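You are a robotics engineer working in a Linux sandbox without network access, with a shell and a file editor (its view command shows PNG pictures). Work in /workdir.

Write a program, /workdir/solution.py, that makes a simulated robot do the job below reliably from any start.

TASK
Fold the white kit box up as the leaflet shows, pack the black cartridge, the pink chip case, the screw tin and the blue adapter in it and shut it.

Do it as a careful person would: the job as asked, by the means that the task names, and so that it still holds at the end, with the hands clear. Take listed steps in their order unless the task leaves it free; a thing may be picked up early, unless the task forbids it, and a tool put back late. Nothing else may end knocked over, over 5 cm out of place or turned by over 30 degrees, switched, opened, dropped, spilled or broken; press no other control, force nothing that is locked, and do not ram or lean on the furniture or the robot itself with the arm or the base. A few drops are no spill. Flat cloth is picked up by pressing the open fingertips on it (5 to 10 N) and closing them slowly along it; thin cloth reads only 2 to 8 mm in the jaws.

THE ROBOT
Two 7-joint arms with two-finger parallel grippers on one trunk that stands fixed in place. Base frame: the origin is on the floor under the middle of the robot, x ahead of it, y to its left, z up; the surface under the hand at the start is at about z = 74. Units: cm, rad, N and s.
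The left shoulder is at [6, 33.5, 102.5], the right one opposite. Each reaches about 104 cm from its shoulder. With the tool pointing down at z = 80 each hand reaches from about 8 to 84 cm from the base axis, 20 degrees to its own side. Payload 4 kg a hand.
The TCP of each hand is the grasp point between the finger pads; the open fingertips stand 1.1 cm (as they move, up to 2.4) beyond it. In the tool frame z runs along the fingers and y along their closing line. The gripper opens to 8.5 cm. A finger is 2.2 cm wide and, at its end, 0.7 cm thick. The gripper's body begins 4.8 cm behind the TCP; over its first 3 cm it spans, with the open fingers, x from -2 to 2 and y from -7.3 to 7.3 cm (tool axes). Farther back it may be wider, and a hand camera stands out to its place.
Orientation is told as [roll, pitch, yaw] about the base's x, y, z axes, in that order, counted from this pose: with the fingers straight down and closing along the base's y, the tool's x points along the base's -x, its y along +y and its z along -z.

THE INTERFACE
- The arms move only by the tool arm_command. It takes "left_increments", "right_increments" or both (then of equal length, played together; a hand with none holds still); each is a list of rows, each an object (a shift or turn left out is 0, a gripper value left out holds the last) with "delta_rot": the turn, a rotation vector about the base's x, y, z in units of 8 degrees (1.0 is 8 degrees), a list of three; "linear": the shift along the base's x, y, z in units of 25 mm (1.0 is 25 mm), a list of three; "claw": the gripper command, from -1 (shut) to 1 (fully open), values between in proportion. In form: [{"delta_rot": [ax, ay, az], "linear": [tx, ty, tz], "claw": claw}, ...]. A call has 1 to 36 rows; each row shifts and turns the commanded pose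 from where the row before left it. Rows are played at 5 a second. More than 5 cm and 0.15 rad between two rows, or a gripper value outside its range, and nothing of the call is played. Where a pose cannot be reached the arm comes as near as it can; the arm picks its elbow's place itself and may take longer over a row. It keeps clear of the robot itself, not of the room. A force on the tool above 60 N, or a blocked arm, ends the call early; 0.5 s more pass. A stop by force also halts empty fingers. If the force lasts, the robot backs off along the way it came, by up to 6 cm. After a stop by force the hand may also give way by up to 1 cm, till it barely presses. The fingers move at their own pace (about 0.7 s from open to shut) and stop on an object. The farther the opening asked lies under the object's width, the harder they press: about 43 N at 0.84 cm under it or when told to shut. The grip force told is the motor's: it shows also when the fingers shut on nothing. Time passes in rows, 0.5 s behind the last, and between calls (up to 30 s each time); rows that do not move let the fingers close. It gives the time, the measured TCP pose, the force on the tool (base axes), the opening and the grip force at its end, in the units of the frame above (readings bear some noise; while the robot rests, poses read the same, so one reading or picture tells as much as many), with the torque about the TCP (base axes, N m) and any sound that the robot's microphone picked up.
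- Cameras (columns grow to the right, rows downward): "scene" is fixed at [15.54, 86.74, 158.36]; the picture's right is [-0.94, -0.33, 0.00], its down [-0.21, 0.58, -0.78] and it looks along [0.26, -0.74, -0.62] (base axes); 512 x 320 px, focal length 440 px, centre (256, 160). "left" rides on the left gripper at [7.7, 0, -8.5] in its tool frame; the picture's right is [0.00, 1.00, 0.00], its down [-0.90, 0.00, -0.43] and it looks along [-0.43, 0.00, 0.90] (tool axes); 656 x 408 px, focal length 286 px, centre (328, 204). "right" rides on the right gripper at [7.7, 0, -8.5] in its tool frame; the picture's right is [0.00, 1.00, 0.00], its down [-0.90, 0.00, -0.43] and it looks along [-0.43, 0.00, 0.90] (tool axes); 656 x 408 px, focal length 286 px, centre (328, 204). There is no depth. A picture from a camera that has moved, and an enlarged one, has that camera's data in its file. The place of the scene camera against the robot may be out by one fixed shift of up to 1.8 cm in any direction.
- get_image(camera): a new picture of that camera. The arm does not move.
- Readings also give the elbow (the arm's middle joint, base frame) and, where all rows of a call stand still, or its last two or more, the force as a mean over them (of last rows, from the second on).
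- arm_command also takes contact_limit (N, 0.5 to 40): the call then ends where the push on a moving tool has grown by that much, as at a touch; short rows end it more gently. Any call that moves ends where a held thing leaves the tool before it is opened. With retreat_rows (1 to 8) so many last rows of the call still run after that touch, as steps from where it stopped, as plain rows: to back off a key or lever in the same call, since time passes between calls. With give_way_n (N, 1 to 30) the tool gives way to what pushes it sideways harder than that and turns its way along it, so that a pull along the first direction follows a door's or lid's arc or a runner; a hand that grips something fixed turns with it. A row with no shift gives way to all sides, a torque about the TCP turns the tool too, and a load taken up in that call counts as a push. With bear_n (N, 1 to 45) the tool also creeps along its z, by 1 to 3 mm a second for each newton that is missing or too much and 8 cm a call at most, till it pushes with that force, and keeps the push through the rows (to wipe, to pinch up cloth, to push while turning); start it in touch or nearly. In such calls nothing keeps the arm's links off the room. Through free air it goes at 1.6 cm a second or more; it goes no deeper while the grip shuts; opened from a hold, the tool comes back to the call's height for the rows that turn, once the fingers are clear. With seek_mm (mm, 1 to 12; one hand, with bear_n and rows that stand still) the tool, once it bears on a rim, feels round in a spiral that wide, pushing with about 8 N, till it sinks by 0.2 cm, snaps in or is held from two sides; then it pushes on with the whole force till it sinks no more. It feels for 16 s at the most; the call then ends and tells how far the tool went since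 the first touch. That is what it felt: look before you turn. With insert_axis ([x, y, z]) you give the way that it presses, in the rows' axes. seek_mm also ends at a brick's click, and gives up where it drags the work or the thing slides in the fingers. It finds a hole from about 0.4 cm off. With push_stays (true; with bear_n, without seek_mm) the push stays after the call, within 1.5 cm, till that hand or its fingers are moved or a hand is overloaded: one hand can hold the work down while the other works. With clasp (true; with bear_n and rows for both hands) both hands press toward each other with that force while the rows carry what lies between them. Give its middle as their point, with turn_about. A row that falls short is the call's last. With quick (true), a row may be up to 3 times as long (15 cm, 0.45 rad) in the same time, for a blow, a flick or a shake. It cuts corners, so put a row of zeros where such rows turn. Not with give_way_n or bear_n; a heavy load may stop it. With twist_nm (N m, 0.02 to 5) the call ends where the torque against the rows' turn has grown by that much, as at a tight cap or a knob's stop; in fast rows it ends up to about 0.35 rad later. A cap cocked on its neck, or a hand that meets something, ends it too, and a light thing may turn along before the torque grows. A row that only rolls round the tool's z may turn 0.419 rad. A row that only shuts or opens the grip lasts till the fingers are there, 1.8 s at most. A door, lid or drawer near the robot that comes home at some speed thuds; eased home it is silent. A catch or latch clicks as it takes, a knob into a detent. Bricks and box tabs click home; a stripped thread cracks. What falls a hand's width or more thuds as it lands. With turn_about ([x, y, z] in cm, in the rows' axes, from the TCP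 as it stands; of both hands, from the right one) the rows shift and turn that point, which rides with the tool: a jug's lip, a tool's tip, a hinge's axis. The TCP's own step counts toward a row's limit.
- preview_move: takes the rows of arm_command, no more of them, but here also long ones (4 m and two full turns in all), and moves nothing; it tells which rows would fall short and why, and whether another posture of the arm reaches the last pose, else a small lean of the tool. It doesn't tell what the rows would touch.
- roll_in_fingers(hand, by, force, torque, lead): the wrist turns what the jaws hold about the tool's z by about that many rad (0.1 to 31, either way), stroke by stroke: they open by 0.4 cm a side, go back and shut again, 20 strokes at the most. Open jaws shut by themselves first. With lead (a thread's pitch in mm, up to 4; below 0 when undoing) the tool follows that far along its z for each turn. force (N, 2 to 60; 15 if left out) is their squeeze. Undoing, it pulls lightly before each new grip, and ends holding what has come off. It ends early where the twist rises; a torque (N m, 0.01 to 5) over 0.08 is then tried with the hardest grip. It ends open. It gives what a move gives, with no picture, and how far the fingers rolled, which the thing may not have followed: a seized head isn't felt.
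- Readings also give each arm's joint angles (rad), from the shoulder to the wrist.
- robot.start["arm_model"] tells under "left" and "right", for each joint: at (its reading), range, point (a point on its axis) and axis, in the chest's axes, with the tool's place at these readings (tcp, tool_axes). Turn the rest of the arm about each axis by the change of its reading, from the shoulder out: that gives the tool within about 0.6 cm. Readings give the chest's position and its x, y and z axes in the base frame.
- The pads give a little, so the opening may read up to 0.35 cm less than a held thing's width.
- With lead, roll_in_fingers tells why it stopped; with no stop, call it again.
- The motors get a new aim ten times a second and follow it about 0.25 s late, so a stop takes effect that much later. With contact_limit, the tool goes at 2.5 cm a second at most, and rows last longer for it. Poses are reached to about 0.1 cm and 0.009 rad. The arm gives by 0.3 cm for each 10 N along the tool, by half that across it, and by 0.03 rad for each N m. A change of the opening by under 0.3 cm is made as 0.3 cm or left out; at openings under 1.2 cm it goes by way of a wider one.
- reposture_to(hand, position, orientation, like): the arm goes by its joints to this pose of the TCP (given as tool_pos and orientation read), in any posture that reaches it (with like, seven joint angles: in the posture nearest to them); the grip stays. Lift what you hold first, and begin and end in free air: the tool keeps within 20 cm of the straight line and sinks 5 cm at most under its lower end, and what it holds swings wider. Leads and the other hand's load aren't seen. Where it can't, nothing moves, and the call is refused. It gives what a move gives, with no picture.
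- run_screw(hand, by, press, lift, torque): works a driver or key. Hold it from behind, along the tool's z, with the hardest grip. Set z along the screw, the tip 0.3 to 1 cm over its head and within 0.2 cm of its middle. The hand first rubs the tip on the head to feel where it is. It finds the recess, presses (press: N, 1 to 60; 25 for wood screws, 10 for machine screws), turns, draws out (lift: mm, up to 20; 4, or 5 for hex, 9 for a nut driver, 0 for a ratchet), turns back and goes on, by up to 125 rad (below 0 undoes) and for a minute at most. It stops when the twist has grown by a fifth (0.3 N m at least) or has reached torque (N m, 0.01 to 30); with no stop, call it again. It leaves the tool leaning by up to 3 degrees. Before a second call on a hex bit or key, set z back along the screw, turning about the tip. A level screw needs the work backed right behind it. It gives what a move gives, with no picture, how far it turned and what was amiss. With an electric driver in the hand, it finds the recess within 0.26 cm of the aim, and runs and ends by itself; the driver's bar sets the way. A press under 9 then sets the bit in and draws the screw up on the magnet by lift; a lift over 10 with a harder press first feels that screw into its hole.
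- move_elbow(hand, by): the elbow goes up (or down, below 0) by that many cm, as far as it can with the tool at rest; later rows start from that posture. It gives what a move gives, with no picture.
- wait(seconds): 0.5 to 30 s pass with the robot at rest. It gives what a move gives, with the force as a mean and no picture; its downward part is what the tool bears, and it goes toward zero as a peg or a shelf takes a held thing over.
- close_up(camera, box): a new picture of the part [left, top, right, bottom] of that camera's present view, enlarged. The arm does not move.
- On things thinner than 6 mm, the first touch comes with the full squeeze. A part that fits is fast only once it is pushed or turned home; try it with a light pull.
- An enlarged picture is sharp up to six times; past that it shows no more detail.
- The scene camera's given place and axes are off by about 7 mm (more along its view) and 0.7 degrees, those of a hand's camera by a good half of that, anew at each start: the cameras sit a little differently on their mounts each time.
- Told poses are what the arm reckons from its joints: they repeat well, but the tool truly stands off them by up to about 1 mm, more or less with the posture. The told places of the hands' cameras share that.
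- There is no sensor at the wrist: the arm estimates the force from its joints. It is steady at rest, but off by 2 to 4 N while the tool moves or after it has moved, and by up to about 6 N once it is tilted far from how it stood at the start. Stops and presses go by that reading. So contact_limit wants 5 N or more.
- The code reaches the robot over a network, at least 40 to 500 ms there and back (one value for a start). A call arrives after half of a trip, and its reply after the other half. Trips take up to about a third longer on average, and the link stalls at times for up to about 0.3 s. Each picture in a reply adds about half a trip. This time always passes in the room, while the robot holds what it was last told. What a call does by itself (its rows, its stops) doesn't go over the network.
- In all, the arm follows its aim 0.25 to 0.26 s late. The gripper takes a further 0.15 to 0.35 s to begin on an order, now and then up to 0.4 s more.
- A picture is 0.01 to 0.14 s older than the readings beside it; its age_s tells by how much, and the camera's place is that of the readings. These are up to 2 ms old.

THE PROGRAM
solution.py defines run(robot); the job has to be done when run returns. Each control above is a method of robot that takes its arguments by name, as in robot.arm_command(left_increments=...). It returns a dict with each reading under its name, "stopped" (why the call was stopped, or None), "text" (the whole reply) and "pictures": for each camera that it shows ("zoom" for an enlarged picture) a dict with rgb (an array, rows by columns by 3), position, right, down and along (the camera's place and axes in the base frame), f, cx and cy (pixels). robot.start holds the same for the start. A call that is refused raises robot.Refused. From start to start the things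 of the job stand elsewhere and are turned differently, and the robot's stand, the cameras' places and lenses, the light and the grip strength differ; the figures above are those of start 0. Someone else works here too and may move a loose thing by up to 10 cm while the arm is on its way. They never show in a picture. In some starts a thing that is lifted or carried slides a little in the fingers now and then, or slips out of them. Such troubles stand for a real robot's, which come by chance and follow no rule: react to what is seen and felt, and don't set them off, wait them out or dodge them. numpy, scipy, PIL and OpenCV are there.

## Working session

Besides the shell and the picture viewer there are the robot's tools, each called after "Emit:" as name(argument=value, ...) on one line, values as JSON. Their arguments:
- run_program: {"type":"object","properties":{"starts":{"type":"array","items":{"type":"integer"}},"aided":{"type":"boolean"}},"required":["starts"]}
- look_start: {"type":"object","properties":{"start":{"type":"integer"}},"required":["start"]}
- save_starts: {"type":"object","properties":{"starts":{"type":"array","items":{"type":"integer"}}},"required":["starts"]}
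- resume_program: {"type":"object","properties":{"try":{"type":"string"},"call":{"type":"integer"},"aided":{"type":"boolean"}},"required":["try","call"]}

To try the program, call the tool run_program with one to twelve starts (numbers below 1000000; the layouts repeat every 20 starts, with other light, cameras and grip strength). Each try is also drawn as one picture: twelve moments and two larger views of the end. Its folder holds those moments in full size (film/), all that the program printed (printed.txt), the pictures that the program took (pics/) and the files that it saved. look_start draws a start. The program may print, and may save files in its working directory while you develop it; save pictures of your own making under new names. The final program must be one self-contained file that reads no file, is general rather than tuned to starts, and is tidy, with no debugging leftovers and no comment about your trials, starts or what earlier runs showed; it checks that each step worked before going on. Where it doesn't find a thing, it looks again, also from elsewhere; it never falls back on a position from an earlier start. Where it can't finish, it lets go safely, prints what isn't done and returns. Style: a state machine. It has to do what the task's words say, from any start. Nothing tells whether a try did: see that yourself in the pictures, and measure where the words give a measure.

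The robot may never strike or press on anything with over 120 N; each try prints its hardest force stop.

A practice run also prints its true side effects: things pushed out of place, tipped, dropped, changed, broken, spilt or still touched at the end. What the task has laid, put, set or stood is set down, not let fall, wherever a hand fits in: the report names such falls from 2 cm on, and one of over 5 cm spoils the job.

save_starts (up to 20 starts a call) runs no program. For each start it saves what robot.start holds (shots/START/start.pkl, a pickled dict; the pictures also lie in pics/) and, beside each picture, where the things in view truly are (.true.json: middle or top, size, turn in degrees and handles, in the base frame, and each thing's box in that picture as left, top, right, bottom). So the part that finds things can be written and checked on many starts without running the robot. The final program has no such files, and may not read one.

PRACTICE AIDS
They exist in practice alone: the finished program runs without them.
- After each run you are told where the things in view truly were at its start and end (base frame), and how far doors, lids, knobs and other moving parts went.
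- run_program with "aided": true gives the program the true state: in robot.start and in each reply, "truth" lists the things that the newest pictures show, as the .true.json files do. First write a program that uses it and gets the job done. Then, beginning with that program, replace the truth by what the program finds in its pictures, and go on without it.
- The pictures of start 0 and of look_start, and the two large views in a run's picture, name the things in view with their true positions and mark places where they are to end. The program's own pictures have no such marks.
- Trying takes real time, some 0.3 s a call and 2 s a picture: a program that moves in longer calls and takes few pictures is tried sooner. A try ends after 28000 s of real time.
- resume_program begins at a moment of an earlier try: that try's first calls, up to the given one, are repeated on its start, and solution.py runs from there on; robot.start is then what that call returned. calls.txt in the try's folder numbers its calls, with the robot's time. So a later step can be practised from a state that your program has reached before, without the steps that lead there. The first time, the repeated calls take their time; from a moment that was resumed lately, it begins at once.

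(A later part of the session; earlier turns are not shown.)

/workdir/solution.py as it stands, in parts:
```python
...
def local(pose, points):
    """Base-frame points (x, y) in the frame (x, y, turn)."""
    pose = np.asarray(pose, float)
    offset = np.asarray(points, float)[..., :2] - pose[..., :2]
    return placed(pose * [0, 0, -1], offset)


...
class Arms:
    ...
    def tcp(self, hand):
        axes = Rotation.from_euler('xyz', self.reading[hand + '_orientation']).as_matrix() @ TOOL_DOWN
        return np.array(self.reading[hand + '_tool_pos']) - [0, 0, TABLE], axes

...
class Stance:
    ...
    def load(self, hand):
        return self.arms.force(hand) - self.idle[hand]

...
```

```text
truly, parts that move: white kit box right back ear turns from 90 (shut) to 0 (open) degrees: 0 at the start, -26 to 145.7 on the way, 89.5 at the end; white kit box right side turns from 90 (shut) to 0 (open) degrees: 0 at the start, 0 to 145.5 on the way, 89.2 at the end; white kit box right lid wing turns from 90 (shut) to 0 (open) degrees: 0 at the start, -0.6 to 167.7 on the way, 96.3 at the end; white kit box right front ear turns from 90 (shut) to 0 (open) degrees: -0 at the start, -26 to 147.6 on the way, 89.5 at the end; white kit box left lid wing turns from 90 (shut) to 0 (open) degrees: 0 at the start, 0 to 162.5 on the way, 93.2 at the end; white kit box left back ear turns from 90 (shut) to 0 (open) degrees: 0 at the start, -30.2 to 144.6 on the way, 89.5 at the end; white kit box back wall turns from 90 (shut) to 0 (open) degrees: -0 at the start, -0.1 to 90.6 on the way, 89.7 at the end; white kit box lid turns from 90 (shut) to 0 (open) degrees: 0 at the start, 0 to 92.1 on the way, 92.1 at the end
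The box is folded, packed and shut.
calls 361 clock 767.2

start 63: the program ran to its end; ended at 855 s after 385 calls; force stops 0; side effects: none; picture: runs/078_start63/film.png
truly, at the start (base frame, cm): white kit box middle [46.3, -1.2, 74.1], turned -84.0 degrees; black cartridge middle [62.5, 24.1, 74.9], turned 18.0 degrees; white kit box inside top [46.4, -1.2, 74.3], turned -84.0 degrees; pink chip case middle [46.8, 18.5, 75.0], turned -139.0 degrees; screw tin middle [61.7, -18.1, 75.0], turned -139.0 degrees; blue adapter middle [38.3, -22.3, 74.8], turned -29.0 degrees; white kit box right side middle [47.5, -12.0, 74.1], turned to 0.0 degrees (shut 90.0, open 0.0); white kit box right back ear middle [56.9, -10.9, 74.1], turned to 0.0 degrees (shut 90.0, open 0.0); white kit box right front ear middle [37.8, -13.1, 74.1], turned to -0.0 degrees (shut 90.0, open 0.0); white kit box left back ear middle [54.5, 10.5, 74.1], turned to 0.0 degrees (shut 90.0, open 0.0); white kit box left side middle [45.0, 9.5, 74.1], turned to 0.0 degrees (shut 90.0, open 0.0); white kit box right lid wing middle [66.2, -8.9, 74.1], turned to 0.0 degrees (shut 90.0, open 0.0); white kit box back wall middle [55.8, -0.2, 74.1], turned to -0.0 degrees (shut 90.0, open 0.0); joystick cover middle [49.5, -43.0, 76.3], turned -88.0 degrees; white kit box front wall middle [36.7, -2.3, 74.1], turned to -0.0 degrees (shut 90.0, open 0.0); white kit box left lid wing middle [63.9, 10.7, 74.1], turned to 0.0 degrees (shut 90.0, open 0.0)
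truly, at the end (base frame, cm): white kit box inside top [49.9, -7.2, 74.3], turned -44.0 degrees; white kit box wall top middle [44.9, -12.4, 78.5], turned to 86.7 degrees (shut 90.0, open 0.0); white kit box front wall middle [44.6, -12.7, 76.3], turned to 89.3 degrees (shut 90.0, open 0.0); white kit box inner wall middle [45.1, -12.2, 76.4], turned to 92.3 degrees (shut 90.0, open 0.0); white kit box lid flap middle [45.4, -11.9, 76.3], turned to 88.2 degrees (shut 90.0, open 0.0); white kit box lid middle [50.2, -7.0, 78.2], turned to 92.0 degrees (shut 90.0, open 0.0); white kit box back wall middle [55.0, -2.0, 76.3], turned to 89.8 degrees (shut 90.0, open 0.0); white kit box left lid wing middle [44.2, -1.5, 76.6], turned to 93.5 degrees (shut 90.0, open 0.0); white kit box right lid wing middle [55.8, -12.7, 76.6], turned to 94.8 degrees (shut 90.0, open 0.0); white kit box left side middle [43.6, -1.3, 76.3], turned to 89.2 degrees (shut 90.0, open 0.0); white kit box right side middle [56.1, -13.4, 76.3], turned to 89.2 degrees (shut 90.0, open 0.0); leaflet middle [88.6, 6.8, 87.3], turned -81.0 degrees; joystick cover middle [49.5, -43.0, 76.3], turned -88.0 degrees
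truly, parts that move: white kit box right side turns from 90 (shut) to 0 (open) degrees: 0 at the start, 0 to 146.5 on the way, 89.2 at the end; white kit box right back ear turns from 90 (shut) to 0 (open) degrees: 0 at the start, -27.9 to 144.5 on the way, 89.5 at the end; white kit box right front ear turns from 90 (shut) to 0 (open) degrees: -0 at the start, -27.9 to 146.6 on the way, 89.5 at the end; white kit box left back ear turns from 90 (shut) to 0 (open) degrees: 0 at the start, -27.9 to 143.9 on the way, 89.5 at the end; white kit box left side turns from 90 (shut) to 0 (open) degrees: 0 at the start, 0 to 146.6 on the way, 89.2 at the end; white kit box right lid wing turns from 90 (shut) to 0 (open) degrees: 0 at the start, 0 to 165.7 on the way, 94.8 at the end; white kit box back wall turns from 90 (shut) to 0 (open) degrees: -0 at the start, -0.1 to 90.7 on the way, 89.8 at the end; white kit box front wall turns from 90 (shut) to 0 (open) degrees: -0 at the start, -0.1 to 90.7 on the way, 89.3 at the end
The box is folded, packed and shut.
calls 385 clock 854.5

start 65: the program ran to its end; ended at 887 s after 449 calls; force stops 0; side effects: none; picture: runs/078_start65/film.png
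truly, at the start (base frame, cm): white kit box middle [42.6, -6.8, 74.1], turned -79.0 degrees; black cartridge middle [38.6, 26.4, 74.9], turned -78.0 degrees; white kit box inside top [42.8, -6.8, 74.3], turned -79.0 degrees; pink chip case middle [54.4, 14.9, 75.0], turned 83.0 degrees; screw tin middle [51.4, -25.5, 75.0], turned 44.0 degrees; blue adapter middle [44.1, -25.9, 74.8], turned 17.0 degrees; white kit box right side middle [44.7, -17.4, 74.1], turned to 0.0 degrees (shut 90.0, open 0.0); white kit box right back ear middle [54.0, -15.5, 74.1], turned to 0.0 degrees (shut 90.0, open 0.0); white kit box left back ear middle [49.8, 5.6, 74.1], turned to 0.0 degrees (shut 90.0, open 0.0); white kit box right front ear middle [35.1, -19.3, 74.1], turned to -0.0 degrees (shut 90.0, open 0.0); white kit box left lid wing middle [59.2, 6.5, 74.1], turned to 0.0 degrees (shut 90.0, open 0.0); white kit box right lid wing middle [63.0, -12.8, 74.1], turned to 0.0 degrees (shut 90.0, open 0.0); joystick cover middle [49.5, -43.0, 76.3], turned -88.0 degrees; white kit box back wall middle [52.0, -4.9, 74.1], turned to -0.0 degrees (shut 90.0, open 0.0); white kit box left side middle [40.5, 3.8, 74.1], turned to 0.0 degrees (shut 90.0, open 0.0); fire button middle [37.5, -39.5, 75.4], turned -90.0 degrees
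truly, at the end (base frame, cm): white kit box inside top [39.4, -1.4, 74.3], turned -107.0 degrees; white kit box wall top middle [32.4, 0.7, 78.5], turned to 86.8 degrees (shut 90.0, open 0.0); white kit box front wall middle [32.1, 0.8, 76.3], turned to 89.3 degrees (shut 90.0, open 0.0); white kit box inner wall middle [32.8, 0.6, 76.4], turned to 92.2 degrees (shut 90.0, open 0.0); white kit box lid flap middle [33.1, 0.5, 76.2], turned to 87.7 degrees (shut 90.0, open 0.0); white kit box lid middle [39.7, -1.4, 78.2], turned to 92.4 degrees (shut 90.0, open 0.0); white kit box back wall middle [46.3, -3.4, 76.3], turned to 89.9 degrees (shut 90.0, open 0.0); white kit box right lid wing middle [37.2, -9.1, 76.5], turned to 95.6 degrees (shut 90.0, open 0.0); white kit box left lid wing middle [41.8, 6.4, 76.5], turned to 93.1 degrees (shut 90.0, open 0.0); white kit box right side middle [36.7, -9.6, 76.3], turned to 89.3 degrees (shut 90.0, open 0.0); white kit box left side middle [41.7, 7.0, 76.3], turned to 89.3 degrees (shut 90.0, open 0.0); leaflet middle [89.2, 6.3, 87.3], turned -93.0 degrees; joystick cover middle [49.5, -43.0, 76.3], turned -88.0 degrees; fire button middle [37.5, -39.5, 75.4], turned -90.0 degrees
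truly, parts that move: white kit box right side turns from 90 (shut) to 0 (open) degrees: 0 at the start, 0 to 146.1 on the way, 89.3 at the end; white kit box right back ear turns from 90 (shut) to 0 (open) degrees: 0 at the start, -27.7 to 145.9 on the way, 89.5 at the end; white kit box left back ear turns from 90 (shut) to 0 (open) degrees: 0 at the start, -27.9 to 143.9 on the way, 89.5 at the end; white kit box right front ear turns from 90 (shut) to 0 (open) degrees: -0 at the start, -27.7 to 146.9 on the way, 89.5 at the end; white kit box left lid wing turns from 90 (shut) to 0 (open) degrees: 0 at the start, -0.2 to 162.9 on the way, 93.1 at the end; white kit box right lid wing turns from 90 (shut) to 0 (open) degrees: 0 at the start, -0.1 to 166.7 on the way, 95.6 at the end; white kit box back wall turns from 90 (shut) to 0 (open) degrees: -0 at the start, -0.1 to 90.6 on the way, 89.9 at the end; white kit box left side turns from 90 (shut) to 0 (open) degrees: 0 at the start, 0 to 146.6 on the way, 89.3 at the end
fold a wing: the right hand could not reach its pose
The box is folded, packed and shut.
calls 449 clock 887.0

start 66: the program ran to its end; ended at 585 s after 246 calls; force stops 4, the hardest at 86 N; side effects: none; picture: runs/078_start66/film.png
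truly, at the start (base frame, cm): white kit box middle [41.1, 6.1, 74.2], turned 16.0 degrees; black cartridge middle [61.6, 12.4, 74.9], turned 52.0 degrees; white kit box inside top [41.1, 6.3, 74.3], turned 16.0 degrees; pink chip case middle [57.3, 26.7, 75.0], turned 61.0 degrees; screw tin middle [68.5, -22.0, 75.0], turned -26.0 degrees; blue adapter middle [51.5, -30.3, 74.8], turned 10.0 degrees; white kit box right back ear middle [48.9, 18.2, 74.2], turned to 0.0 degrees (shut 90.0, open 0.0); white kit box right lid wing middle [45.4, 27.0, 74.1], turned to 0.0 degrees (shut 90.0, open 0.0); white kit box right side middle [51.5, 9.1, 74.2], turned to -0.0 degrees (shut 90.0, open 0.0); white kit box back wall middle [38.5, 15.3, 74.2], turned to -0.1 degrees (shut 90.0, open 0.0); white kit box lid middle [36.1, 24.0, 74.1], turned to 0.1 degrees (shut 90.0, open 0.0); white kit box inner wall middle [45.1, -7.8, 74.2], turned to 0.0 degrees (shut 90.0, open 0.0); white kit box wall top middle [44.4, -5.5, 74.2], turned to 0.0 degrees (shut 90.0, open 0.0); joystick cover middle [49.5, -43.0, 76.3], turned -88.0 degrees; white kit box lid flap middle [33.7, 32.3, 74.1], turned to 0.0 degrees (shut 90.0, open 0.0); white kit box front wall middle [43.7, -3.1, 74.2], turned to -0.0 degrees (shut 90.0, open 0.0)
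truly, at the end (base frame, cm): white kit box middle [48.3, -12.4, 74.2], turned 18.0 degrees; black cartridge middle [61.6, 12.4, 74.9], turned 52.0 degrees; white kit box inside top [48.3, -12.2, 74.3], turned 18.0 degrees; pink chip case middle [57.3, 26.7, 75.0], turned 61.0 degrees; screw tin middle [68.5, -22.0, 75.0], turned -26.0 degrees; blue adapter middle [51.5, -30.3, 74.8], turned 10.0 degrees; white kit box wall top middle [50.5, -19.2, 78.5], turned to 86.7 degrees (shut 90.0, open 0.0); joystick cover middle [49.5, -43.0, 76.3], turned -88.0 degrees; white kit box front wall middle [50.6, -19.5, 76.3], turned to 89.3 degrees (shut 90.0, open 0.0); nylon spacer middle [56.1, 46.7, 74.7], turned -90.0 degrees; white kit box lid flap middle [41.4, 9.4, 83.9], turned to 56.5 degrees (shut 90.0, open 0.0); nylon spacer middle [55.7, 51.0, 74.7], turned -90.0 degrees; fire button middle [37.5, -39.5, 75.4], turned -90.0 degrees; white kit box right side middle [56.6, -9.8, 76.3], turned to 89.7 degrees (shut 90.0, open 0.0); blue rig board middle [63.3, 52.0, 75.1], turned -92.0 degrees; white kit box right lid wing middle [52.3, 7.3, 78.3], turned to 0.2 degrees (shut 90.0, open 0.0)
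truly, parts that move: white kit box right back ear turns from 90 (shut) to 0 (open) degrees: 0 at the start, -20.4 to 146.3 on the way, 80.5 at the end; white kit box right lid wing turns from 90 (shut) to 0 (open) degrees: 0 at the start, 0 to 0.2 on the way, 0.2 at the end; white kit box right side turns from 90 (shut) to 0 (open) degrees: -0 at the start, -0 to 143.5 on the way, 89.7 at the end; white kit box back wall turns from 90 (shut) to 0 (open) degrees: -0.1 at the start, -0.6 to 0.3 on the way, -0.6 at the end; white kit box lid turns from 90 (shut) to 0 (open) degrees: 0.1 at the start, -0.1 to 75.4 on the way, 35.7 at the end; white kit box inner wall turns from 90 (shut) to 0 (open) degrees: 0 at the start, 0 to 101.6 on the way, 92.3 at the end; white kit box wall top turns from 90 (shut) to 0 (open) degrees: 0 at the start, 0 to 98.3 on the way, 86.7 at the end; white kit box lid flap turns from 90 (shut) to 0 (open) degrees: 0 at the start, 0 to 103.4 on the way, 56.5 at the end
raise the lid: a move was stopped (stopped in row 2 (left hand): the force on the tool passed its limit at 79 N (the readings are from after the stop); the commanded pose is now the measured one)
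raise the lid: a move was stopped (stopped in row 2 (left hand): the force on the tool passed its limit at 86 N (the readings are from after the stop); the commanded pose is now the measured one)
raise the lid: a move was stopped (stopped in row 2 (left hand): the force on the tool passed its limit at 71 N (the readings are from after the stop); the commanded pose is now the measured one)
raise the lid: a move was stopped (stopped in row 2 (left hand): the force on the tool passed its limit at 80 N (the readings are from after the stop); the commanded pose is now the measured one)
Not done: gave up at 'raise the lid'. The next step would be to raise the lid; not packed: black cartridge, pink chip case, screw tin, blue adapter; the lid is not shut.
calls 246 clock 584.4

start 67: the program ran to its end; ended at 900 s after 425 calls; force stops 0; side effects: none; picture: runs/078_start67/film.png
truly, at the start (base frame, cm): white kit box middle [53.7, -4.5, 74.1], turned -90.0 degrees; black cartridge middle [60.9, 31.5, 74.9], turned 87.0 degrees; white kit box inside top [53.9, -4.5, 74.3], turned -90.0 degrees; pink chip case middle [83.2, 9.2, 75.0], turned -11.0 degrees; screw tin middle [58.4, -27.1, 75.0], turned -31.0 degrees; blue adapter middle [44.6, -25.2, 74.8], turned -136.0 degrees; joystick cover middle [59.5, -43.0, 76.3], turned -88.0 degrees; fire button middle [47.5, -39.5, 75.4], turned -90.0 degrees; white kit box left side middle [53.8, 6.3, 74.1], turned to 0.0 degrees (shut 90.0, open 0.0); fire button middle [47.5, -45.9, 75.4], turned -90.0 degrees; white kit box left front ear middle [44.0, 6.3, 74.1], turned to -0.0 degrees (shut 90.0, open 0.0); white kit box left back ear middle [63.3, 6.2, 74.1], turned to 0.0 degrees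 (shut 90.0, open 0.0); white kit box right side middle [53.7, -15.3, 74.1], turned to 0.0 degrees (shut 90.0, open 0.0); white kit box right back ear middle [63.2, -15.4, 74.1], turned to 0.0 degrees (shut 90.0, open 0.0); joystick ball middle [45.5, -52.5, 75.6], turned -90.0 degrees; white kit box right front ear middle [43.9, -15.3, 74.1], turned to -0.0 degrees (shut 90.0, open 0.0)
truly, at the end (base frame, cm): white kit box inside top [51.2, 7.3, 74.3], turned -139.0 degrees; white kit box wall top middle [46.5, 12.8, 78.5], turned to 82.2 degrees (shut 90.0, open 0.0); white kit box inner wall middle [46.7, 12.5, 76.4], turned to 96.7 degrees (shut 90.0, open 0.0); white kit box front wall middle [46.2, 13.1, 76.3], turned to 89.4 degrees (shut 90.0, open 0.0); white kit box lid flap middle [46.9, 12.3, 76.3], turned to 88.1 degrees (shut 90.0, open 0.0); white kit box lid middle [51.4, 7.1, 78.2], turned to 92.1 degrees (shut 90.0, open 0.0); white kit box back wall middle [56.0, 1.8, 76.3], turned to 89.9 degrees (shut 90.0, open 0.0); white kit box right lid wing middle [45.0, 1.8, 76.6], turned to 87.4 degrees (shut 90.0, open 0.0); white kit box right side middle [44.5, 1.8, 76.3], turned to 89.3 degrees (shut 90.0, open 0.0); white kit box left lid wing middle [57.5, 12.6, 76.6], turned to 91.6 degrees (shut 90.0, open 0.0); white kit box left side middle [57.7, 13.1, 76.3], turned to 89.3 degrees (shut 90.0, open 0.0); leaflet middle [99.7, -3.3, 87.3], turned -96.0 degrees; joystick cover middle [59.5, -43.0, 76.3], turned -88.0 degrees
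truly, parts that move: white kit box left side turns from 90 (shut) to 0 (open) degrees: 0 at the start, 0 to 144.5 on the way, 89.3 at the end; white kit box left front ear turns from 90 (shut) to 0 (open) degrees: -0 at the start, -23.4 to 147 on the way, 89.5 at the end; white kit box left back ear turns from 90 (shut) to 0 (open) degrees: 0 at the start, -23.4 to 148 on the way, 89.5 at the end; white kit box right side turns from 90 (shut) to 0 (open) degrees: 0 at the start, 0 to 145.3 on the way, 89.3 at the end; white kit box right back ear turns from 90 (shut) to 0 (open) degrees: 0 at the start, -25.6 to 147 on the way, 89.5 at the end; white kit box right front ear turns from 90 (shut) to 0 (open) degrees: -0 at the start, -25.6 to 143 on the way, 89.5 at the end; white kit box inner wall turns from 90 (shut) to 0 (open) degrees: 0 at the start, -0.6 to 108.7 on the way, 96.7 at the end; white kit box wall top turns from 90 (shut) to 0 (open) degrees: -0 at the start, -0 to 98.5 on the way, 82.2 at the end
The box is folded, packed and shut.
calls 425 clock 899.4

start 68: the program ran to its end; ended at 996 s after 414 calls; force stops 0; side effects: none; picture: runs/078_start68/film.png
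truly, at the start (base frame, cm): white kit box middle [53.7, -8.6, 74.1], turned -110.0 degrees; black cartridge middle [52.4, 17.5, 74.9], turned -164.0 degrees; white kit box inside top [53.8, -8.6, 74.3], turned -110.0 degrees; pink chip case middle [72.5, 21.5, 75.0], turned -19.0 degrees; screw tin middle [62.7, -30.8, 75.0], turned -146.0 degrees; blue adapter middle [46.8, -35.5, 74.8], turned 154.0 degrees; fire button middle [47.5, -44.5, 75.4], turned -90.0 degrees; white kit box left front ear middle [48.2, 5.0, 74.1], turned to -0.0 degrees (shut 90.0, open 0.0); white kit box right side middle [49.9, -18.7, 74.1], turned to 0.0 degrees (shut 90.0, open 0.0); white kit box right front ear middle [40.7, -15.3, 74.1], turned to -0.0 degrees (shut 90.0, open 0.0); white kit box right back ear middle [58.8, -22.0, 74.1], turned to 0.0 degrees (shut 90.0, open 0.0); fire button middle [47.5, -50.9, 75.4], turned -90.0 degrees; joystick cover middle [59.5, -48.0, 76.3], turned -88.0 degrees; white kit box inner wall middle [40.0, -3.5, 74.1], turned to 0.0 degrees (shut 90.0, open 0.0); white kit box wall top middle [42.3, -4.4, 74.1], turned to -0.0 degrees (shut 90.0, open 0.0); white kit box left side middle [57.4, 1.6, 74.1], turned to 0.0 degrees (shut 90.0, open 0.0)
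truly, at the end (base frame, cm): white kit box inside top [50.6, -12.8, 74.3], turned -40.0 degrees; white kit box wall top middle [45.9, -18.4, 78.5], turned to 85.6 degrees (shut 90.0, open 0.0); white kit box inner wall middle [46.2, -18.1, 76.4], turned to 93.5 degrees (shut 90.0, open 0.0); white kit box front wall middle [45.7, -18.7, 76.3], turned to 89.3 degrees (shut 90.0, open 0.0); white kit box lid middle [50.8, -12.5, 78.2], turned to 92.4 degrees (shut 90.0, open 0.0); white kit box lid flap middle [46.4, -17.8, 76.2], turned to 87.7 degrees (shut 90.0, open 0.0); white kit box back wall middle [55.2, -7.2, 76.3], turned to 89.8 degrees (shut 90.0, open 0.0); white kit box left lid wing middle [44.3, -7.5, 76.5], turned to 89.7 degrees (shut 90.0, open 0.0); white kit box right lid wing middle [56.9, -17.9, 76.5], turned to 92.2 degrees (shut 90.0, open 0.0); white kit box left side middle [43.8, -7.4, 76.3], turned to 89.3 degrees (shut 90.0, open 0.0); white kit box right side middle [57.2, -18.5, 76.3], turned to 89.3 degrees (shut 90.0, open 0.0); fire button middle [47.5, -44.5, 75.4], turned -90.0 degrees; joystick cover middle [59.5, -48.0, 76.3], turned -88.0 degrees; fire button middle [47.5, -50.9, 75.4], turned -90.0 degrees; leaflet middle [96.3, -20.4, 87.3], turned -93.0 degrees; joystick ball middle [45.5, -57.5, 75.6], turned -90.0 degrees
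truly, parts that move: white kit box left front ear turns from 90 (shut) to 0 (open) degrees: -0 at the start, -21.8 to 148.8 on the way, 89.5 at the end; white kit box right side turns from 90 (shut) to 0 (open) degrees: 0 at the start, -0.1 to 145 on the way, 89.3 at the end; white kit box right front ear turns from 90 (shut) to 0 (open) degrees: -0 at the start, -24.7 to 146.1 on the way, 89.5 at the end; white kit box right back ear turns from 90 (shut) to 0 (open) degrees: 0 at the start, -24.7 to 144.2 on the way, 89.5 at the end; white kit box inner wall turns from 90 (shut) to 0 (open) degrees: 0 at the start, -0.2 to 105.8 on the way, 93.5 at the end; white kit box wall top turns from 90 (shut) to 0 (open) degrees: -0 at the start, -0 to 98.4 on the way, 85.6 at the end; white kit box left side turns from 90 (shut) to 0 (open) degrees: 0 at the start, 0 to 143.9 on the way, 89.3 at the end; white kit box front wall turns from 90 (shut) to 0 (open) degrees: -0 at the start, -0.1 to 90.7 on the way, 89.3 at the end
The box is folded, packed and shut.
calls 414 clock 994.2

start 69: the program ran to its end; ended at 747 s after 326 calls; force stops 4, the hardest at 72 N; side effects: none; picture: runs/078_start69/film.png
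truly, at the start (base frame, cm): white kit box middle [37.9, -13.0, 74.1], turned -102.0 degrees; black cartridge middle [34.7, 15.0, 74.9], turned -150.0 degrees; white kit box inside top [38.0, -13.1, 74.3], turned -102.0 degrees; pink chip case middle [55.5, 3.3, 75.0], turned -135.0 degrees; screw tin middle [51.9, -35.4, 75.0], turned -144.0 degrees; blue adapter middle [29.5, -32.4, 74.8], turned 1.0 degrees; joystick cover middle [44.5, -48.0, 76.3], turned -88.0 degrees; white kit box right lid wing middle [54.2, -26.7, 74.1], turned to 0.0 degrees (shut 90.0, open 0.0); white kit box right back ear middle [44.8, -25.6, 74.1], turned to 0.0 degrees (shut 90.0, open 0.0); white kit box lid middle [56.1, -17.0, 74.1], turned to 0.0 degrees (shut 90.0, open 0.0); white kit box lid flap middle [64.5, -18.9, 74.1], turned to 0.0 degrees (shut 90.0, open 0.0); white kit box right side middle [35.5, -23.6, 74.1], turned to 0.0 degrees (shut 90.0, open 0.0); white kit box back wall middle [47.2, -15.1, 74.1], turned to -0.0 degrees (shut 90.0, open 0.0); white kit box left back ear middle [49.5, -4.5, 74.1], turned to 0.0 degrees (shut 90.0, open 0.0); white kit box left lid wing middle [58.4, -7.5, 74.1], turned to 0.0 degrees (shut 90.0, open 0.0); white kit box left side middle [40.2, -2.4, 74.1], turned to 0.0 degrees (shut 90.0, open 0.0)
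truly, at the end (base frame, cm): white kit box middle [24.2, 11.7, 74.2], turned -95.0 degrees; black cartridge middle [35.3, 27.9, 74.9], turned -150.0 degrees; white kit box inside top [24.4, 11.7, 74.3], turned -95.0 degrees; pink chip case middle [55.5, 3.3, 75.0], turned -134.0 degrees; screw tin middle [51.9, -35.4, 75.0], turned -144.0 degrees; blue adapter middle [29.5, -32.4, 74.8], turned 1.0 degrees; nylon spacer middle [51.1, 41.7, 74.7], turned -90.0 degrees; white kit box left lid wing middle [42.4, 20.1, 78.5], turned to 0.2 degrees (shut 90.0, open 0.0); white kit box lid flap middle [47.0, 9.9, 84.2], turned to 50.1 degrees (shut 90.0, open 0.0); blue rig board middle [58.3, 47.0, 75.1], turned -92.0 degrees; nylon spacer middle [50.7, 46.0, 74.7], turned -90.0 degrees; joystick cover middle [44.5, -48.0, 76.3], turned -88.0 degrees; green rig board middle [67.3, 47.0, 75.1], turned -87.0 degrees; nylon spacer middle [51.1, 50.3, 74.7], turned -90.0 degrees; white kit box lid middle [41.4, 10.3, 78.3], turned to 37.4 degrees (shut 90.0, open 0.0); nylon spacer middle [50.7, 54.6, 74.7], turned -90.0 degrees
truly, parts that move: white kit box right lid wing turns from 90 (shut) to 0 (open) degrees: 0 at the start, 0 to 0.2 on the way, 0.2 at the end; white kit box right back ear turns from 90 (shut) to 0 (open) degrees: 0 at the start, -27.7 to 143.3 on the way, 78.7 at the end; white kit box lid turns from 90 (shut) to 0 (open) degrees: 0 at the start, 0 to 78.3 on the way, 37.4 at the end; white kit box lid flap turns from 90 (shut) to 0 (open) degrees: 0 at the start, 0 to 81.6 on the way, 50.1 at the end; white kit box right side turns from 90 (shut) to 0 (open) degrees: 0 at the start, -0.1 to 146.1 on the way, 90 at the end; white kit box back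 wall turns from 90 (shut) to 0 (open) degrees: -0 at the start, -1.3 to 0.4 on the way, -0.6 at the end; white kit box left back ear turns from 90 (shut) to 0 (open) degrees: 0 at the start, -31.3 to 144.7 on the way, 79.7 at the end; white kit box left lid wing turns from 90 (shut) to 0 (open) degrees: 0 at the start, 0 to 0.3 on the way, 0.2 at the end
raise the lid: a move was stopped (stopped in row 4 (right hand): the force on the tool passed its limit at 72 N (the readings are from after the stop); the commanded pose is now the measured one)
raise the lid: a move was stopped (stopped in row 5 (right hand): the force on the tool passed its limit at 68 N (the readings are from after the stop); the commanded pose is now the measured one)
raise the lid: a move was stopped (stopped in row 5 (left hand): the force on the tool passed its limit at 68 N (the readings are from after the stop); the commanded pose is now the measured one)
raise the lid: a move was stopped (stopped in row 4 (left hand): the force on the tool passed its limit at 68 N (the readings are from after the stop); the commanded pose is now the measured one)
Not done: gave up at 'raise the lid'. The next step would be to raise the lid; not packed: black cartridge, pink chip case, screw tin, blue adapter; the lid is not shut.
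calls 326 clock 746.4

start 70: the program ran to its end; ended at 900 s after 427 calls; force stops 1, the hardest at 60 N; side effects: none; picture: runs/078_start70/film.png
truly, at the start (base frame, cm): white kit box middle [44.5, -4.0, 74.1], turned -126.0 degrees; black cartridge middle [50.5, 24.6, 74.9], turned -168.0 degrees; white kit box inside top [44.6, -4.1, 74.3], turned -126.0 degrees; pink chip case middle [64.0, 11.8, 75.0], turned -135.0 degrees; screw tin middle [37.0, -34.5, 75.0], turned 103.0 degrees; blue adapter middle [43.1, -26.4, 74.8], turned 90.0 degrees; white kit box right lid wing middle [54.0, -23.1, 74.1], turned to 0.0 degrees (shut 90.0, open 0.0); white kit box right back ear middle [45.8, -18.3, 74.1], turned to 0.0 degrees (shut 90.0, open 0.0); white kit box lid middle [59.5, -15.0, 74.1], turned to 0.0 degrees (shut 90.0, open 0.0); white kit box back wall middle [52.2, -9.6, 74.1], turned to -0.0 degrees (shut 90.0, open 0.0); white kit box right side middle [38.1, -12.7, 74.1], turned to 0.0 degrees (shut 90.0, open 0.0); white kit box left front ear middle [42.9, 10.5, 74.1], turned to -0.0 degrees (shut 90.0, open 0.0); white kit box lid flap middle [66.5, -20.0, 74.1], turned to 0.0 degrees (shut 90.0, open 0.0); white kit box left side middle [50.9, 4.8, 74.1], turned to 0.0 degrees (shut 90.0, open 0.0); joystick cover middle [44.5, -48.0, 76.3], turned -88.0 degrees; white kit box left lid wing middle [65.5, -7.2, 74.1], turned to 0.0 degrees (shut 90.0, open 0.0)
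truly, at the end (base frame, cm): white kit box inside top [35.2, 11.1, 74.3], turned -92.0 degrees; white kit box wall top middle [27.9, 11.3, 78.5], turned to 84.0 degrees (shut 90.0, open 0.0); white kit box inner wall middle [28.3, 11.3, 76.4], turned to 95.0 degrees (shut 90.0, open 0.0); white kit box front wall middle [27.6, 11.3, 76.3], turned to 89.3 degrees (shut 90.0, open 0.0); white kit box lid flap middle [28.6, 11.3, 76.2], turned to 87.7 degrees (shut 90.0, open 0.0); white kit box lid middle [35.5, 11.1, 78.2], turned to 92.4 degrees (shut 90.0, open 0.0); white kit box back wall middle [42.4, 10.9, 76.3], turned to 89.6 degrees (shut 90.0, open 0.0); white kit box right lid wing middle [35.1, 3.0, 76.6], turned to 92.3 degrees (shut 90.0, open 0.0); white kit box left lid wing middle [35.5, 19.2, 76.6], turned to 93.5 degrees (shut 90.0, open 0.0); white kit box right side middle [34.8, 2.4, 76.3], turned to 89.3 degrees (shut 90.0, open 0.0); white kit box left side middle [35.2, 19.8, 76.3], turned to 89.3 degrees (shut 90.0, open 0.0); nylon spacer middle [51.1, 41.7, 74.7], turned -90.0 degrees; leaflet middle [83.7, -14.0, 87.3], turned -91.0 degrees; nylon spacer middle [50.7, 46.0, 74.7], turned -90.0 degrees; blue rig board middle [58.3, 47.0, 75.1], turned -92.0 degrees; green rig board middle [67.3, 47.0, 75.1], turned -87.0 degrees
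truly, parts that move: white kit box right lid wing turns from 90 (shut) to 0 (open) degrees: 0 at the start, -0.6 to 161.1 on the way, 92.3 at the end; white kit box right back ear turns from 90 (shut) to 0 (open) degrees: 0 at the start, -27.9 to 142.1 on the way, 89.5 at the end; white kit box lid turns from 90 (shut) to 0 (open) degrees: 0 at the start, -0.1 to 92.4 on the way, 92.4 at the end; white kit box back wall turns from 90 (shut) to 0 (open) degrees: -0 at the start, -0.1 to 90.6 on the way, 89.6 at the end; white kit box right side turns from 90 (shut) to 0 (open) degrees: 0 at the start, 0 to 146.5 on the way, 89.3 at the end; white kit box left front ear turns from 90 (shut) to 0 (open) degrees: -0 at the start, -19.4 to 147.1 on the way, 89.5 at the end; white kit box lid flap turns from 90 (shut) to 0 (open) degrees: 0 at the start, 0 to 103 on the way, 87.7 at the end; white kit box left side turns from 90 (shut) to 0 (open) degrees: 0 at the start, 0 to 143.1 on the way, 89.3 at the end
raise the lid: a move was stopped (stopped in row 3 (left hand): the force on the tool passed its limit at 60 N (the readings are from after the stop); the commanded pose is now the measured one)
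The box is folded, packed and shut.
calls 427 clock 899.3
```

```bash
cd /workdir; for s in 60 66 69 70 62 63; do echo "--- $s"; awk '/== (lift|raise)/{f=1;n++;if(n>2)exit;print;next} /^==/{f=0} f' runs/078_start$s/log.txt | grep -v '~look' | sed -E 's/ (SL|SR|fl|fr|F|T|I)=[0-9]+//g' | cut -c1-120 | awk '/== raise/{g=1} g||/fp=/' | head -18; done
```

```text
--- 60
#171 L[16.4 0.1 0.64|-12 3 25] R[30.3 -0.4 0.22|13 3 1]  fp=2
#172 L[16.4 0.1 0.66|-4 1 21] R[30.6 -0.3 0.05|-1 0 6]  fp=0
#174 L[16.8 -0.0 0.62|-11 2 24] R[29.0 -0.4 2.80|11 -1 7]  fp=50
#175 L[16.7 -0.0 0.67|3 -1 20] R[31.3 -0.3 0.08|-1 -2 5]  fp=24
== raise the lid None #179 t=364
#180 L[-8.0 -0.1 11.94|1 1 -0|j7 131] R[31.1 -0.1 12.01|1 -1 1|j7 -48] 
#183 L[-7.9 -0.1 9.52|1 -0 -1] R[31.1 -0.1 4.99|0 -0 1] 
#184 L[-7.9 -0.1 5.47|2 -1 -0] R[31.1 -0.2 0.97|1 -0 2] 
#185 L[-7.3 -0.1 4.41|-5 2 21] 
#186 R[29.0 -0.2 1.56|6 -1 1]  fp=55
#187 R[22.0 -0.2 13.12|4 -1 2|j7 -56]  L=38
#188 R[15.7 -0.2 13.00|6 -4 22|j7 -48]  L=79 fp=33
#189 R[13.3 -0.3 0.63|0 -2 6]  B=6 L=72
#190 R[13.0 -0.2 0.69|19 -0 3]  B=12 L=79
#191 R[12.8 -0.2 0.80|-0 -1 0]  L=77   ! ['stopped in row 2 (left hand): the force on the tool passed its limit at 60 N 
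!!  a move was stopped (stopped in row 2 (left hand): the force on the tool passed its limit at 60 N (the readings are f
--- 66
#141 L[28.6 0.4 2.52|15 2 10] R[16.2 -0.3 0.58|-17 4 23]  fp=46
#142 L[31.1 0.3 -0.01|-1 2 1] R[16.2 -0.3 0.60|-6 3 21]  fp=22
== raise the lid None #146 t=303
#147 L[31.0 0.1 11.99|-1 1 0|j7 -118] R[-8.0 0.1 11.91|-1 0 -1|j7 -98] 
#150 L[30.9 0.2 4.94|-2 1 1] R[-7.9 0.1 9.48|-3 0 -3] 
#151 L[31.0 0.1 1.01|-0 0 2] R[-7.8 0.2 5.46|-3 1 -1] 
#152 R[-7.6 0.0 4.38|-9 3 18] 
#153 L[28.9 0.2 1.39|7 0 2]  fp=48
#154 L[21.9 0.2 13.00|2 3 0|j7 -136]  L=37 fp=56
#155 L[16.2 0.1 13.41|23 6 53|j7 -99]  L=67 fp=103
#156 L[16.2 -0.0 13.51|1 0 6|j7 -98]  fp=80 box(42.5 5.4 0.1 y107)   ! ['stopped in row 2 (left hand): the force on the 
!!  a move was stopped (stopped in row 2 (left hand): the force on the tool passed its limit at 79 N (the readings are f
--- 69
#165 L[16.6 -0.3 0.61|-13 3 26] R[29.0 -0.1 2.78|12 -2 8]  fp=52
#166 L[16.6 -0.3 0.63|-1 1 20] R[31.5 -0.0 -0.01|-1 -3 4]  fp=25
== raise the lid None #170 t=366
#171 L[-7.9 -0.0 12.05|-0 1 0|j7 120] R[31.2 -0.1 12.05|-0 -3 0|j7 -51] 
#174 L[-7.7 -0.0 9.58|-0 1 1] R[31.1 -0.1 5.04|0 -2 2] 
#175 L[-7.8 -0.1 5.56|-0 -0 1] R[31.2 -0.0 1.03|2 -3 0] 
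#176 L[-7.2 -0.2 4.34|-5 2 19] 
#177 R[29.1 -0.1 1.62|7 -1 3]  fp=58
#178 R[22.0 -0.1 13.14|3 -3 2|j7 -60]  L=38
#179 R[16.4 -0.0 13.59|12 -7 30|j7 -50]  L=70 fp=78
#180 R[17.2 0.1 13.28|2 -1 2|j7 -49]  L=66 fp=82   ! ['stopped in row 4 (right hand): the force on the tool passed its l
!!  a move was stopped (stopped in row 4 (right hand): the force on the tool passed its limit at 72 N (the readings are 
--- 70
#154 L[16.2 0.0 0.59|-12 3 26] R[30.2 -0.1 0.27|13 2 -2]  fp=3
#155 L[16.2 0.0 0.61|-4 1 23] R[30.3 0.0 0.07|-1 -1 3]  fp=0
#157 L[16.6 -0.1 0.59|-12 2 25] R[28.8 -0.2 2.87|11 -2 6]  fp=52
#158 L[16.6 -0.1 0.62|3 -2 20] R[31.1 -0.1 0.09|-0 1 0]  fp=26
== raise the lid None #162 t=349
#163 L[-8.1 -0.1 12.05|-2 1 0|j7 128] R[31.0 -0.1 11.98|1 1 -1|j7 -61] 
#166 L[-7.9 -0.1 9.62|0 1 1] R[30.9 -0.1 4.94|-1 1 -1] 
#167 L[-7.9 -0.0 5.62|-0 -0 1] R[30.9 -0.0 0.94|-1 0 -1] 
#168 L[-7.6 -0.1 4.29|-7 2 20] 
#169 R[28.8 -0.1 1.46|5 2 0]  fp=55
#170 R[21.8 -0.2 13.05|2 1 1|j7 -70]  L=39 fp=53
#171 R[15.6 -0.1 12.96|6 -3 18|j7 -59]  L=78 fp=33
#172 R[13.3 0.0 0.63|0 1 2]  B=7 L=71
#173 R[12.8 -0.1 0.50|17 1 2]  B=10 L=81
#174 R[12.7 -0.2 0.68|-0 2 -2]  L=79 box(42.6 -1.1 0.2 y-37 t1)   ! ['stopped in row 3 (left hand): the force on the too
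!!  a move was stopped (stopped in row 3 (left hand): the force on the tool passed its limit at 60 N (the readings are f
--- 62
#149 L[30.1 -0.1 0.26|9 -1 0] R[16.1 0.0 0.60|-15 -5 25]  fp=4
#150 L[30.5 -0.0 -0.02|-1 0 3] R[16.2 0.0 0.62|-10 -3 23]  fp=1
#152 L[28.8 0.0 2.75|8 0 6] R[16.6 0.1 0.59|-14 -2 25]  fp=56
#153 L[31.2 -0.0 -0.05|-1 1 2] R[16.5 0.1 0.60|-2 -1 20]  fp=28
== raise the lid None #157 t=355
#158 L[31.1 -0.1 11.99|-1 1 1|j7 -53] R[-7.9 -0.2 11.94|-2 -2 1|j7 118] 
#161 L[31.1 -0.1 4.97|0 -1 2] R[-7.6 -0.1 9.52|-0 -1 0] 
#162 L[31.1 -0.1 1.02|0 0 2] R[-7.7 -0.2 5.51|-2 0 1] 
#163 R[-7.3 -0.1 4.44|-8 -1 23] 
#164 L[28.9 -0.1 1.50|6 3 1]  fp=54
#165 L[22.0 -0.1 13.07|3 -0 2|j7 -62]  L=39 fp=49
#166 L[15.7 -0.2 12.94|6 3 17|j7 -52]  L=78 fp=32
#167 L[13.5 -0.1 0.56|2 1 1]  B=6 L=71
#168 L[13.0 -0.1 0.69|17 -0 2]  B=12 L=79
#169 L[12.2 -0.0 1.81|19 1 1]  bl=82 B=31 L=59
#170 L[8.7 -0.1 3.42|6 0 -2]  bl=90 br=90 B=91 L=41
#171 L[18.0 -0.1 11.59|1 2 -1|j7 -54] 
#172 R[-12.4 -0.1 8.00|0 2 -2]  B=46
--- 63
#149 L[30.2 0.0 0.31|11 -5 -1] R[16.3 -0.0 0.58|-13 -0 24]  fp=3
#150 L[30.7 -0.1 0.02|3 -2 2] R[16.3 -0.0 0.59|-5 -1 21]  fp=0
#152 L[28.4 0.1 2.46|7 -3 4] R[16.7 -0.0 0.60|-12 1 24]  fp=63
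#153 L[31.4 0.0 0.06|1 0 2] R[16.7 -0.0 0.62|3 -0 19]  fp=32
== raise the lid None #157 t=358
#158 L[31.1 0.1 12.03|-0 -3 -1|j7 -70] R[-8.0 0.1 11.93|-1 0 -0|j7 150] 
#161 L[31.1 0.1 5.02|2 -1 1] R[-7.9 0.1 9.45|-0 -1 -1] 
#162 L[31.1 0.1 1.01|-1 -1 0] R[-7.9 0.2 5.48|0 -0 0] 
#163 R[-7.6 0.1 4.28|-10 -1 21] 
#164 L[28.8 0.1 1.15|5 -2 -0]  fp=56
#165 L[22.0 0.1 12.83|3 -2 -1|j7 -80]  L=38 fp=46
#166 L[15.6 0.1 12.96|5 3 16|j7 -69]  L=79 fp=33
#167 L[13.6 0.0 0.63|0 -1 0]  B=7 L=70
#168 L[12.9 0.1 0.58|14 -2 2]  B=11 L=79
#169 L[12.3 0.0 1.76|17 -0 -2]  bl=82 B=30 L=60
#170 L[8.7 -0.1 4.21|6 1 10]  bl=90 br=90 B=91 L=42
#171 L[18.1 0.1 11.60|1 -1 -1|j7 -72] 
#172 R[-12.6 0.2 7.89|-2 -0 -2]  B=45
```

```bash
cd /workdir && cat > /tmp/a.py <<'E'
import pickle,numpy as np,sys,re
sys.path.insert(0,'/workdir')
import solution as S
for s in (60,61,62,63,65,67,68,70):
    L=pickle.load(open(f'runs/078_start{s}/log.pkl','rb'))
    E=[e for e in L if e.get('state')=='raise the lid' and e['what']=='arm_command']
    P=[e for e in L if e['what'].startswith('eyes') and e['call']>=E[0]['call']][1]['pose']
    print('---',s,np.round(P,0))
    for e in E[3:11]:
        o=f"#{e['call']}"
        for h in S.HANDS:
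            F=S.local(P*[0,0,1],e[h+'_force']); q=S.local(P,e[h+'_tool_pos'])
            o+=f" {h[0]} tcp({q[0]:.2f} {e[h+'_tool_pos'][2]-74:.2f}) F({F[0]:.0f} {F[1]:.0f} {e[h+'_force'][2]:.0f})"
        print(o, 'STOP' if e['stopped'] else '')
E
python3 /tmp/a.py | awk '/---/{n=0;print;next} {n++; if(n==1||n>=5)print}'; awk '/== raise/{n++} n==2' runs/078_start60/log.txt | head -20 | cut -c1-130
```

```text
--- 60 [ 42.  -4. -31.]
#185 l tcp(-8.55 6.47) F(-5 2 21) r tcp(31.04 3.40) F(1 -0 2) 
#189 l tcp(-8.59 6.42) F(-5 2 20) r tcp(14.63 2.66) F(0 -2 6) 
#190 l tcp(-8.61 6.40) F(-6 2 21) r tcp(13.84 2.94) F(19 -0 3) 
#191 l tcp(-8.59 6.71) F(-1 -1 3) r tcp(13.67 3.05) F(-0 -1 0) STOP
#217 l tcp(14.49 14.12) F(0 2 -1) r tcp(-20.07 14.41) F(1 1 0) 
--- 61 [ 48.   5. -42.]
#165 l tcp(-8.62 6.44) F(-7 -1 21) r tcp(31.03 3.35) F(1 -2 2) 
#169 l tcp(-8.61 6.41) F(-7 -1 21) r tcp(14.71 2.58) F(2 -1 2) 
#170 l tcp(-8.61 6.41) F(-8 -1 22) r tcp(13.85 2.68) F(17 -1 2) 
#171 l tcp(-8.73 6.40) F(-10 0 22) r tcp(13.28 3.87) F(19 -3 0) 
#172 l tcp(-8.77 6.40) F(-11 1 22) r tcp(9.08 5.55) F(7 -1 -2) 
--- 62 [41.  2. 27.]
#163 l tcp(31.04 3.47) F(-0 -0 2) r tcp(-8.52 6.50) F(-8 -1 23) 
#167 l tcp(14.76 2.59) F(2 1 1) r tcp(-8.53 6.46) F(-8 0 24) 
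#168 l tcp(13.80 2.94) F(17 -0 2) r tcp(-8.53 6.46) F(-9 0 23) 
#169 l tcp(13.15 4.04) F(19 1 1) r tcp(-8.63 6.45) F(-10 0 24) 
#170 l tcp(9.03 5.79) F(6 0 -2) r tcp(-8.68 6.44) F(-10 0 24) 
--- 63 [49. -7. 48.]
#163 l tcp(31.05 3.47) F(-1 -1 0) r tcp(-8.80 6.35) F(-10 -1 21) 
#167 l tcp(14.84 2.66) F(0 -1 0) r tcp(-8.79 6.30) F(-10 0 21) 
#168 l tcp(13.80 2.82) F(14 -2 2) r tcp(-8.78 6.30) F(-10 0 21) 
#169 l tcp(13.26 3.98) F(17 -0 -2) r tcp(-8.80 6.30) F(-11 0 22) 
#170 l tcp(9.09 6.58) F(6 1 10) r tcp(-8.79 6.30) F(-10 -0 21) 
--- 65 [ 38.  -3. -24.]
#182 l tcp(-8.80 6.41) F(-10 1 23) r tcp(31.08 3.36) F(0 -2 2) 
#186 l tcp(-8.77 6.38) F(-10 1 23) r tcp(14.77 2.58) F(2 1 1) 
#187 l tcp(-8.77 6.38) F(-11 1 24) r tcp(13.60 2.84) F(13 2 0) 
#188 l tcp(-8.84 6.41) F(-12 0 23) r tcp(12.88 4.22) F(15 -2 4) 
#189 l tcp(-8.82 6.40) F(-13 -1 22) r tcp(8.97 5.77) F(6 -1 -3) 
--- 67 [ 49.   6. -46.]
#186 l tcp(-8.76 6.38) F(-10 1 25) r tcp(30.96 3.44) F(-1 0 -0) 
#190 l tcp(-8.72 6.35) F(-9 1 23) r tcp(14.59 2.58) F(-0 2 2) 
#191 l tcp(-8.72 6.35) F(-10 1 24) r tcp(13.81 2.88) F(15 1 3) 
#192 l tcp(-8.74 6.35) F(-10 1 24) r tcp(11.79 3.77) F(2 2 -0) 
#193 l tcp(-8.82 6.34) F(-11 1 24) r tcp(9.08 5.82) F(7 1 -1) 
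--- 68 [ 50. -11.  49.]
#172 l tcp(31.00 3.57) F(-1 1 1) r tcp(-8.72 6.45) F(-8 2 22) 
#176 l tcp(14.59 2.78) F(-3 0 1) r tcp(-8.69 6.42) F(-8 2 22) 
#177 l tcp(13.73 3.00) F(12 1 4) r tcp(-8.69 6.42) F(-8 2 22) 
#178 l tcp(13.14 4.46) F(13 0 7) r tcp(-8.76 6.42) F(-9 2 22) 
#179 l tcp(8.90 6.61) F(1 1 8) r tcp(-8.76 6.42) F(-8 2 22) 
--- 70 [ 43.  -1. -37.]
#168 l tcp(-8.83 6.36) F(-7 2 20) r tcp(30.90 3.38) F(-1 0 -1) 
#172 l tcp(-8.85 6.32) F(-6 2 19) r tcp(14.53 2.66) F(0 1 2) 
#173 l tcp(-8.87 6.32) F(-7 2 20) r tcp(13.69 2.74) F(17 1 2) 
#174 l tcp(-8.92 6.68) F(-2 -2 8) r tcp(13.52 2.93) F(-0 2 -2) STOP
#200 l tcp(-20.38 14.39) F(-1 1 0) r tcp(11.74 14.31) F(0 0 -0) 
== raise the lid None #216 t=469
#217 L[31.1 0.0 11.72|1 1 -1|j7 -17] R[-7.8 0.1 12.01|1 0 0|j7 80] 
   ~look #219 0.4s q0.94 box(35.3 9.4 -3.6) sight bl,
#220 L[31.0 0.0 4.81|1 1 -1] R[-7.6 0.1 9.58|0 -0 1] 
#221 L[31.0 0.0 0.74|2 -1 0] R[-7.6 0.1 5.59|-1 1 1] 
#222 R[-7.4 0.3 4.46|-6 -4 20] 
#223 L[28.6 0.0 0.99|2 1 -1]  L=39
#224 L[21.8 0.0 12.60|2 -1 -1|j7 -20]  L=48
#225 L[15.7 0.0 12.93|10 2 22|j7 -19]  L=78
#226 L[13.3 0.1 0.61|2 3 8]  B=7 L=70
#227 L[12.4 0.2 0.42|16 2 3]  B=16 L=76
#228 L[11.6 0.2 1.48|19 1 -1]  B=30 L=60
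#229 L[8.3 0.1 3.11|9 2 -4]  bl=90 br=90 B=91 L=43
#230 L[17.9 0.1 11.25|1 1 -1|j7 -18]  SL=89 SR=89 L=41
#231 R[-12.4 0.1 8.00|-0 1 -0]  B=46
#232 L[18.0 0.1 11.70|2 1 -0|j7 -18] R[-12.4 0.1 12.08|0 0 -0|j7 69] 
#233 L[30.9 0.0 21.97|1 1 -0|w8.5 0N|j7 -18] R[-7.8 0.1 22.02|0 1 -0|w8.46 0N|j7 84] 
   ~look #235 8.6s q0.87 box(35.3 9.6 -3.8) B=46/46 L=41/41 fp=31/32 sight bl,pi,
== fold a wing left #235 t=519
#236 L[10.6 27.7 21.98|2 1 -2|w5.03 0N|j7 85] R[2.0 -16.9 22.05|-1 -1 1|j7 -107]  br=85
```

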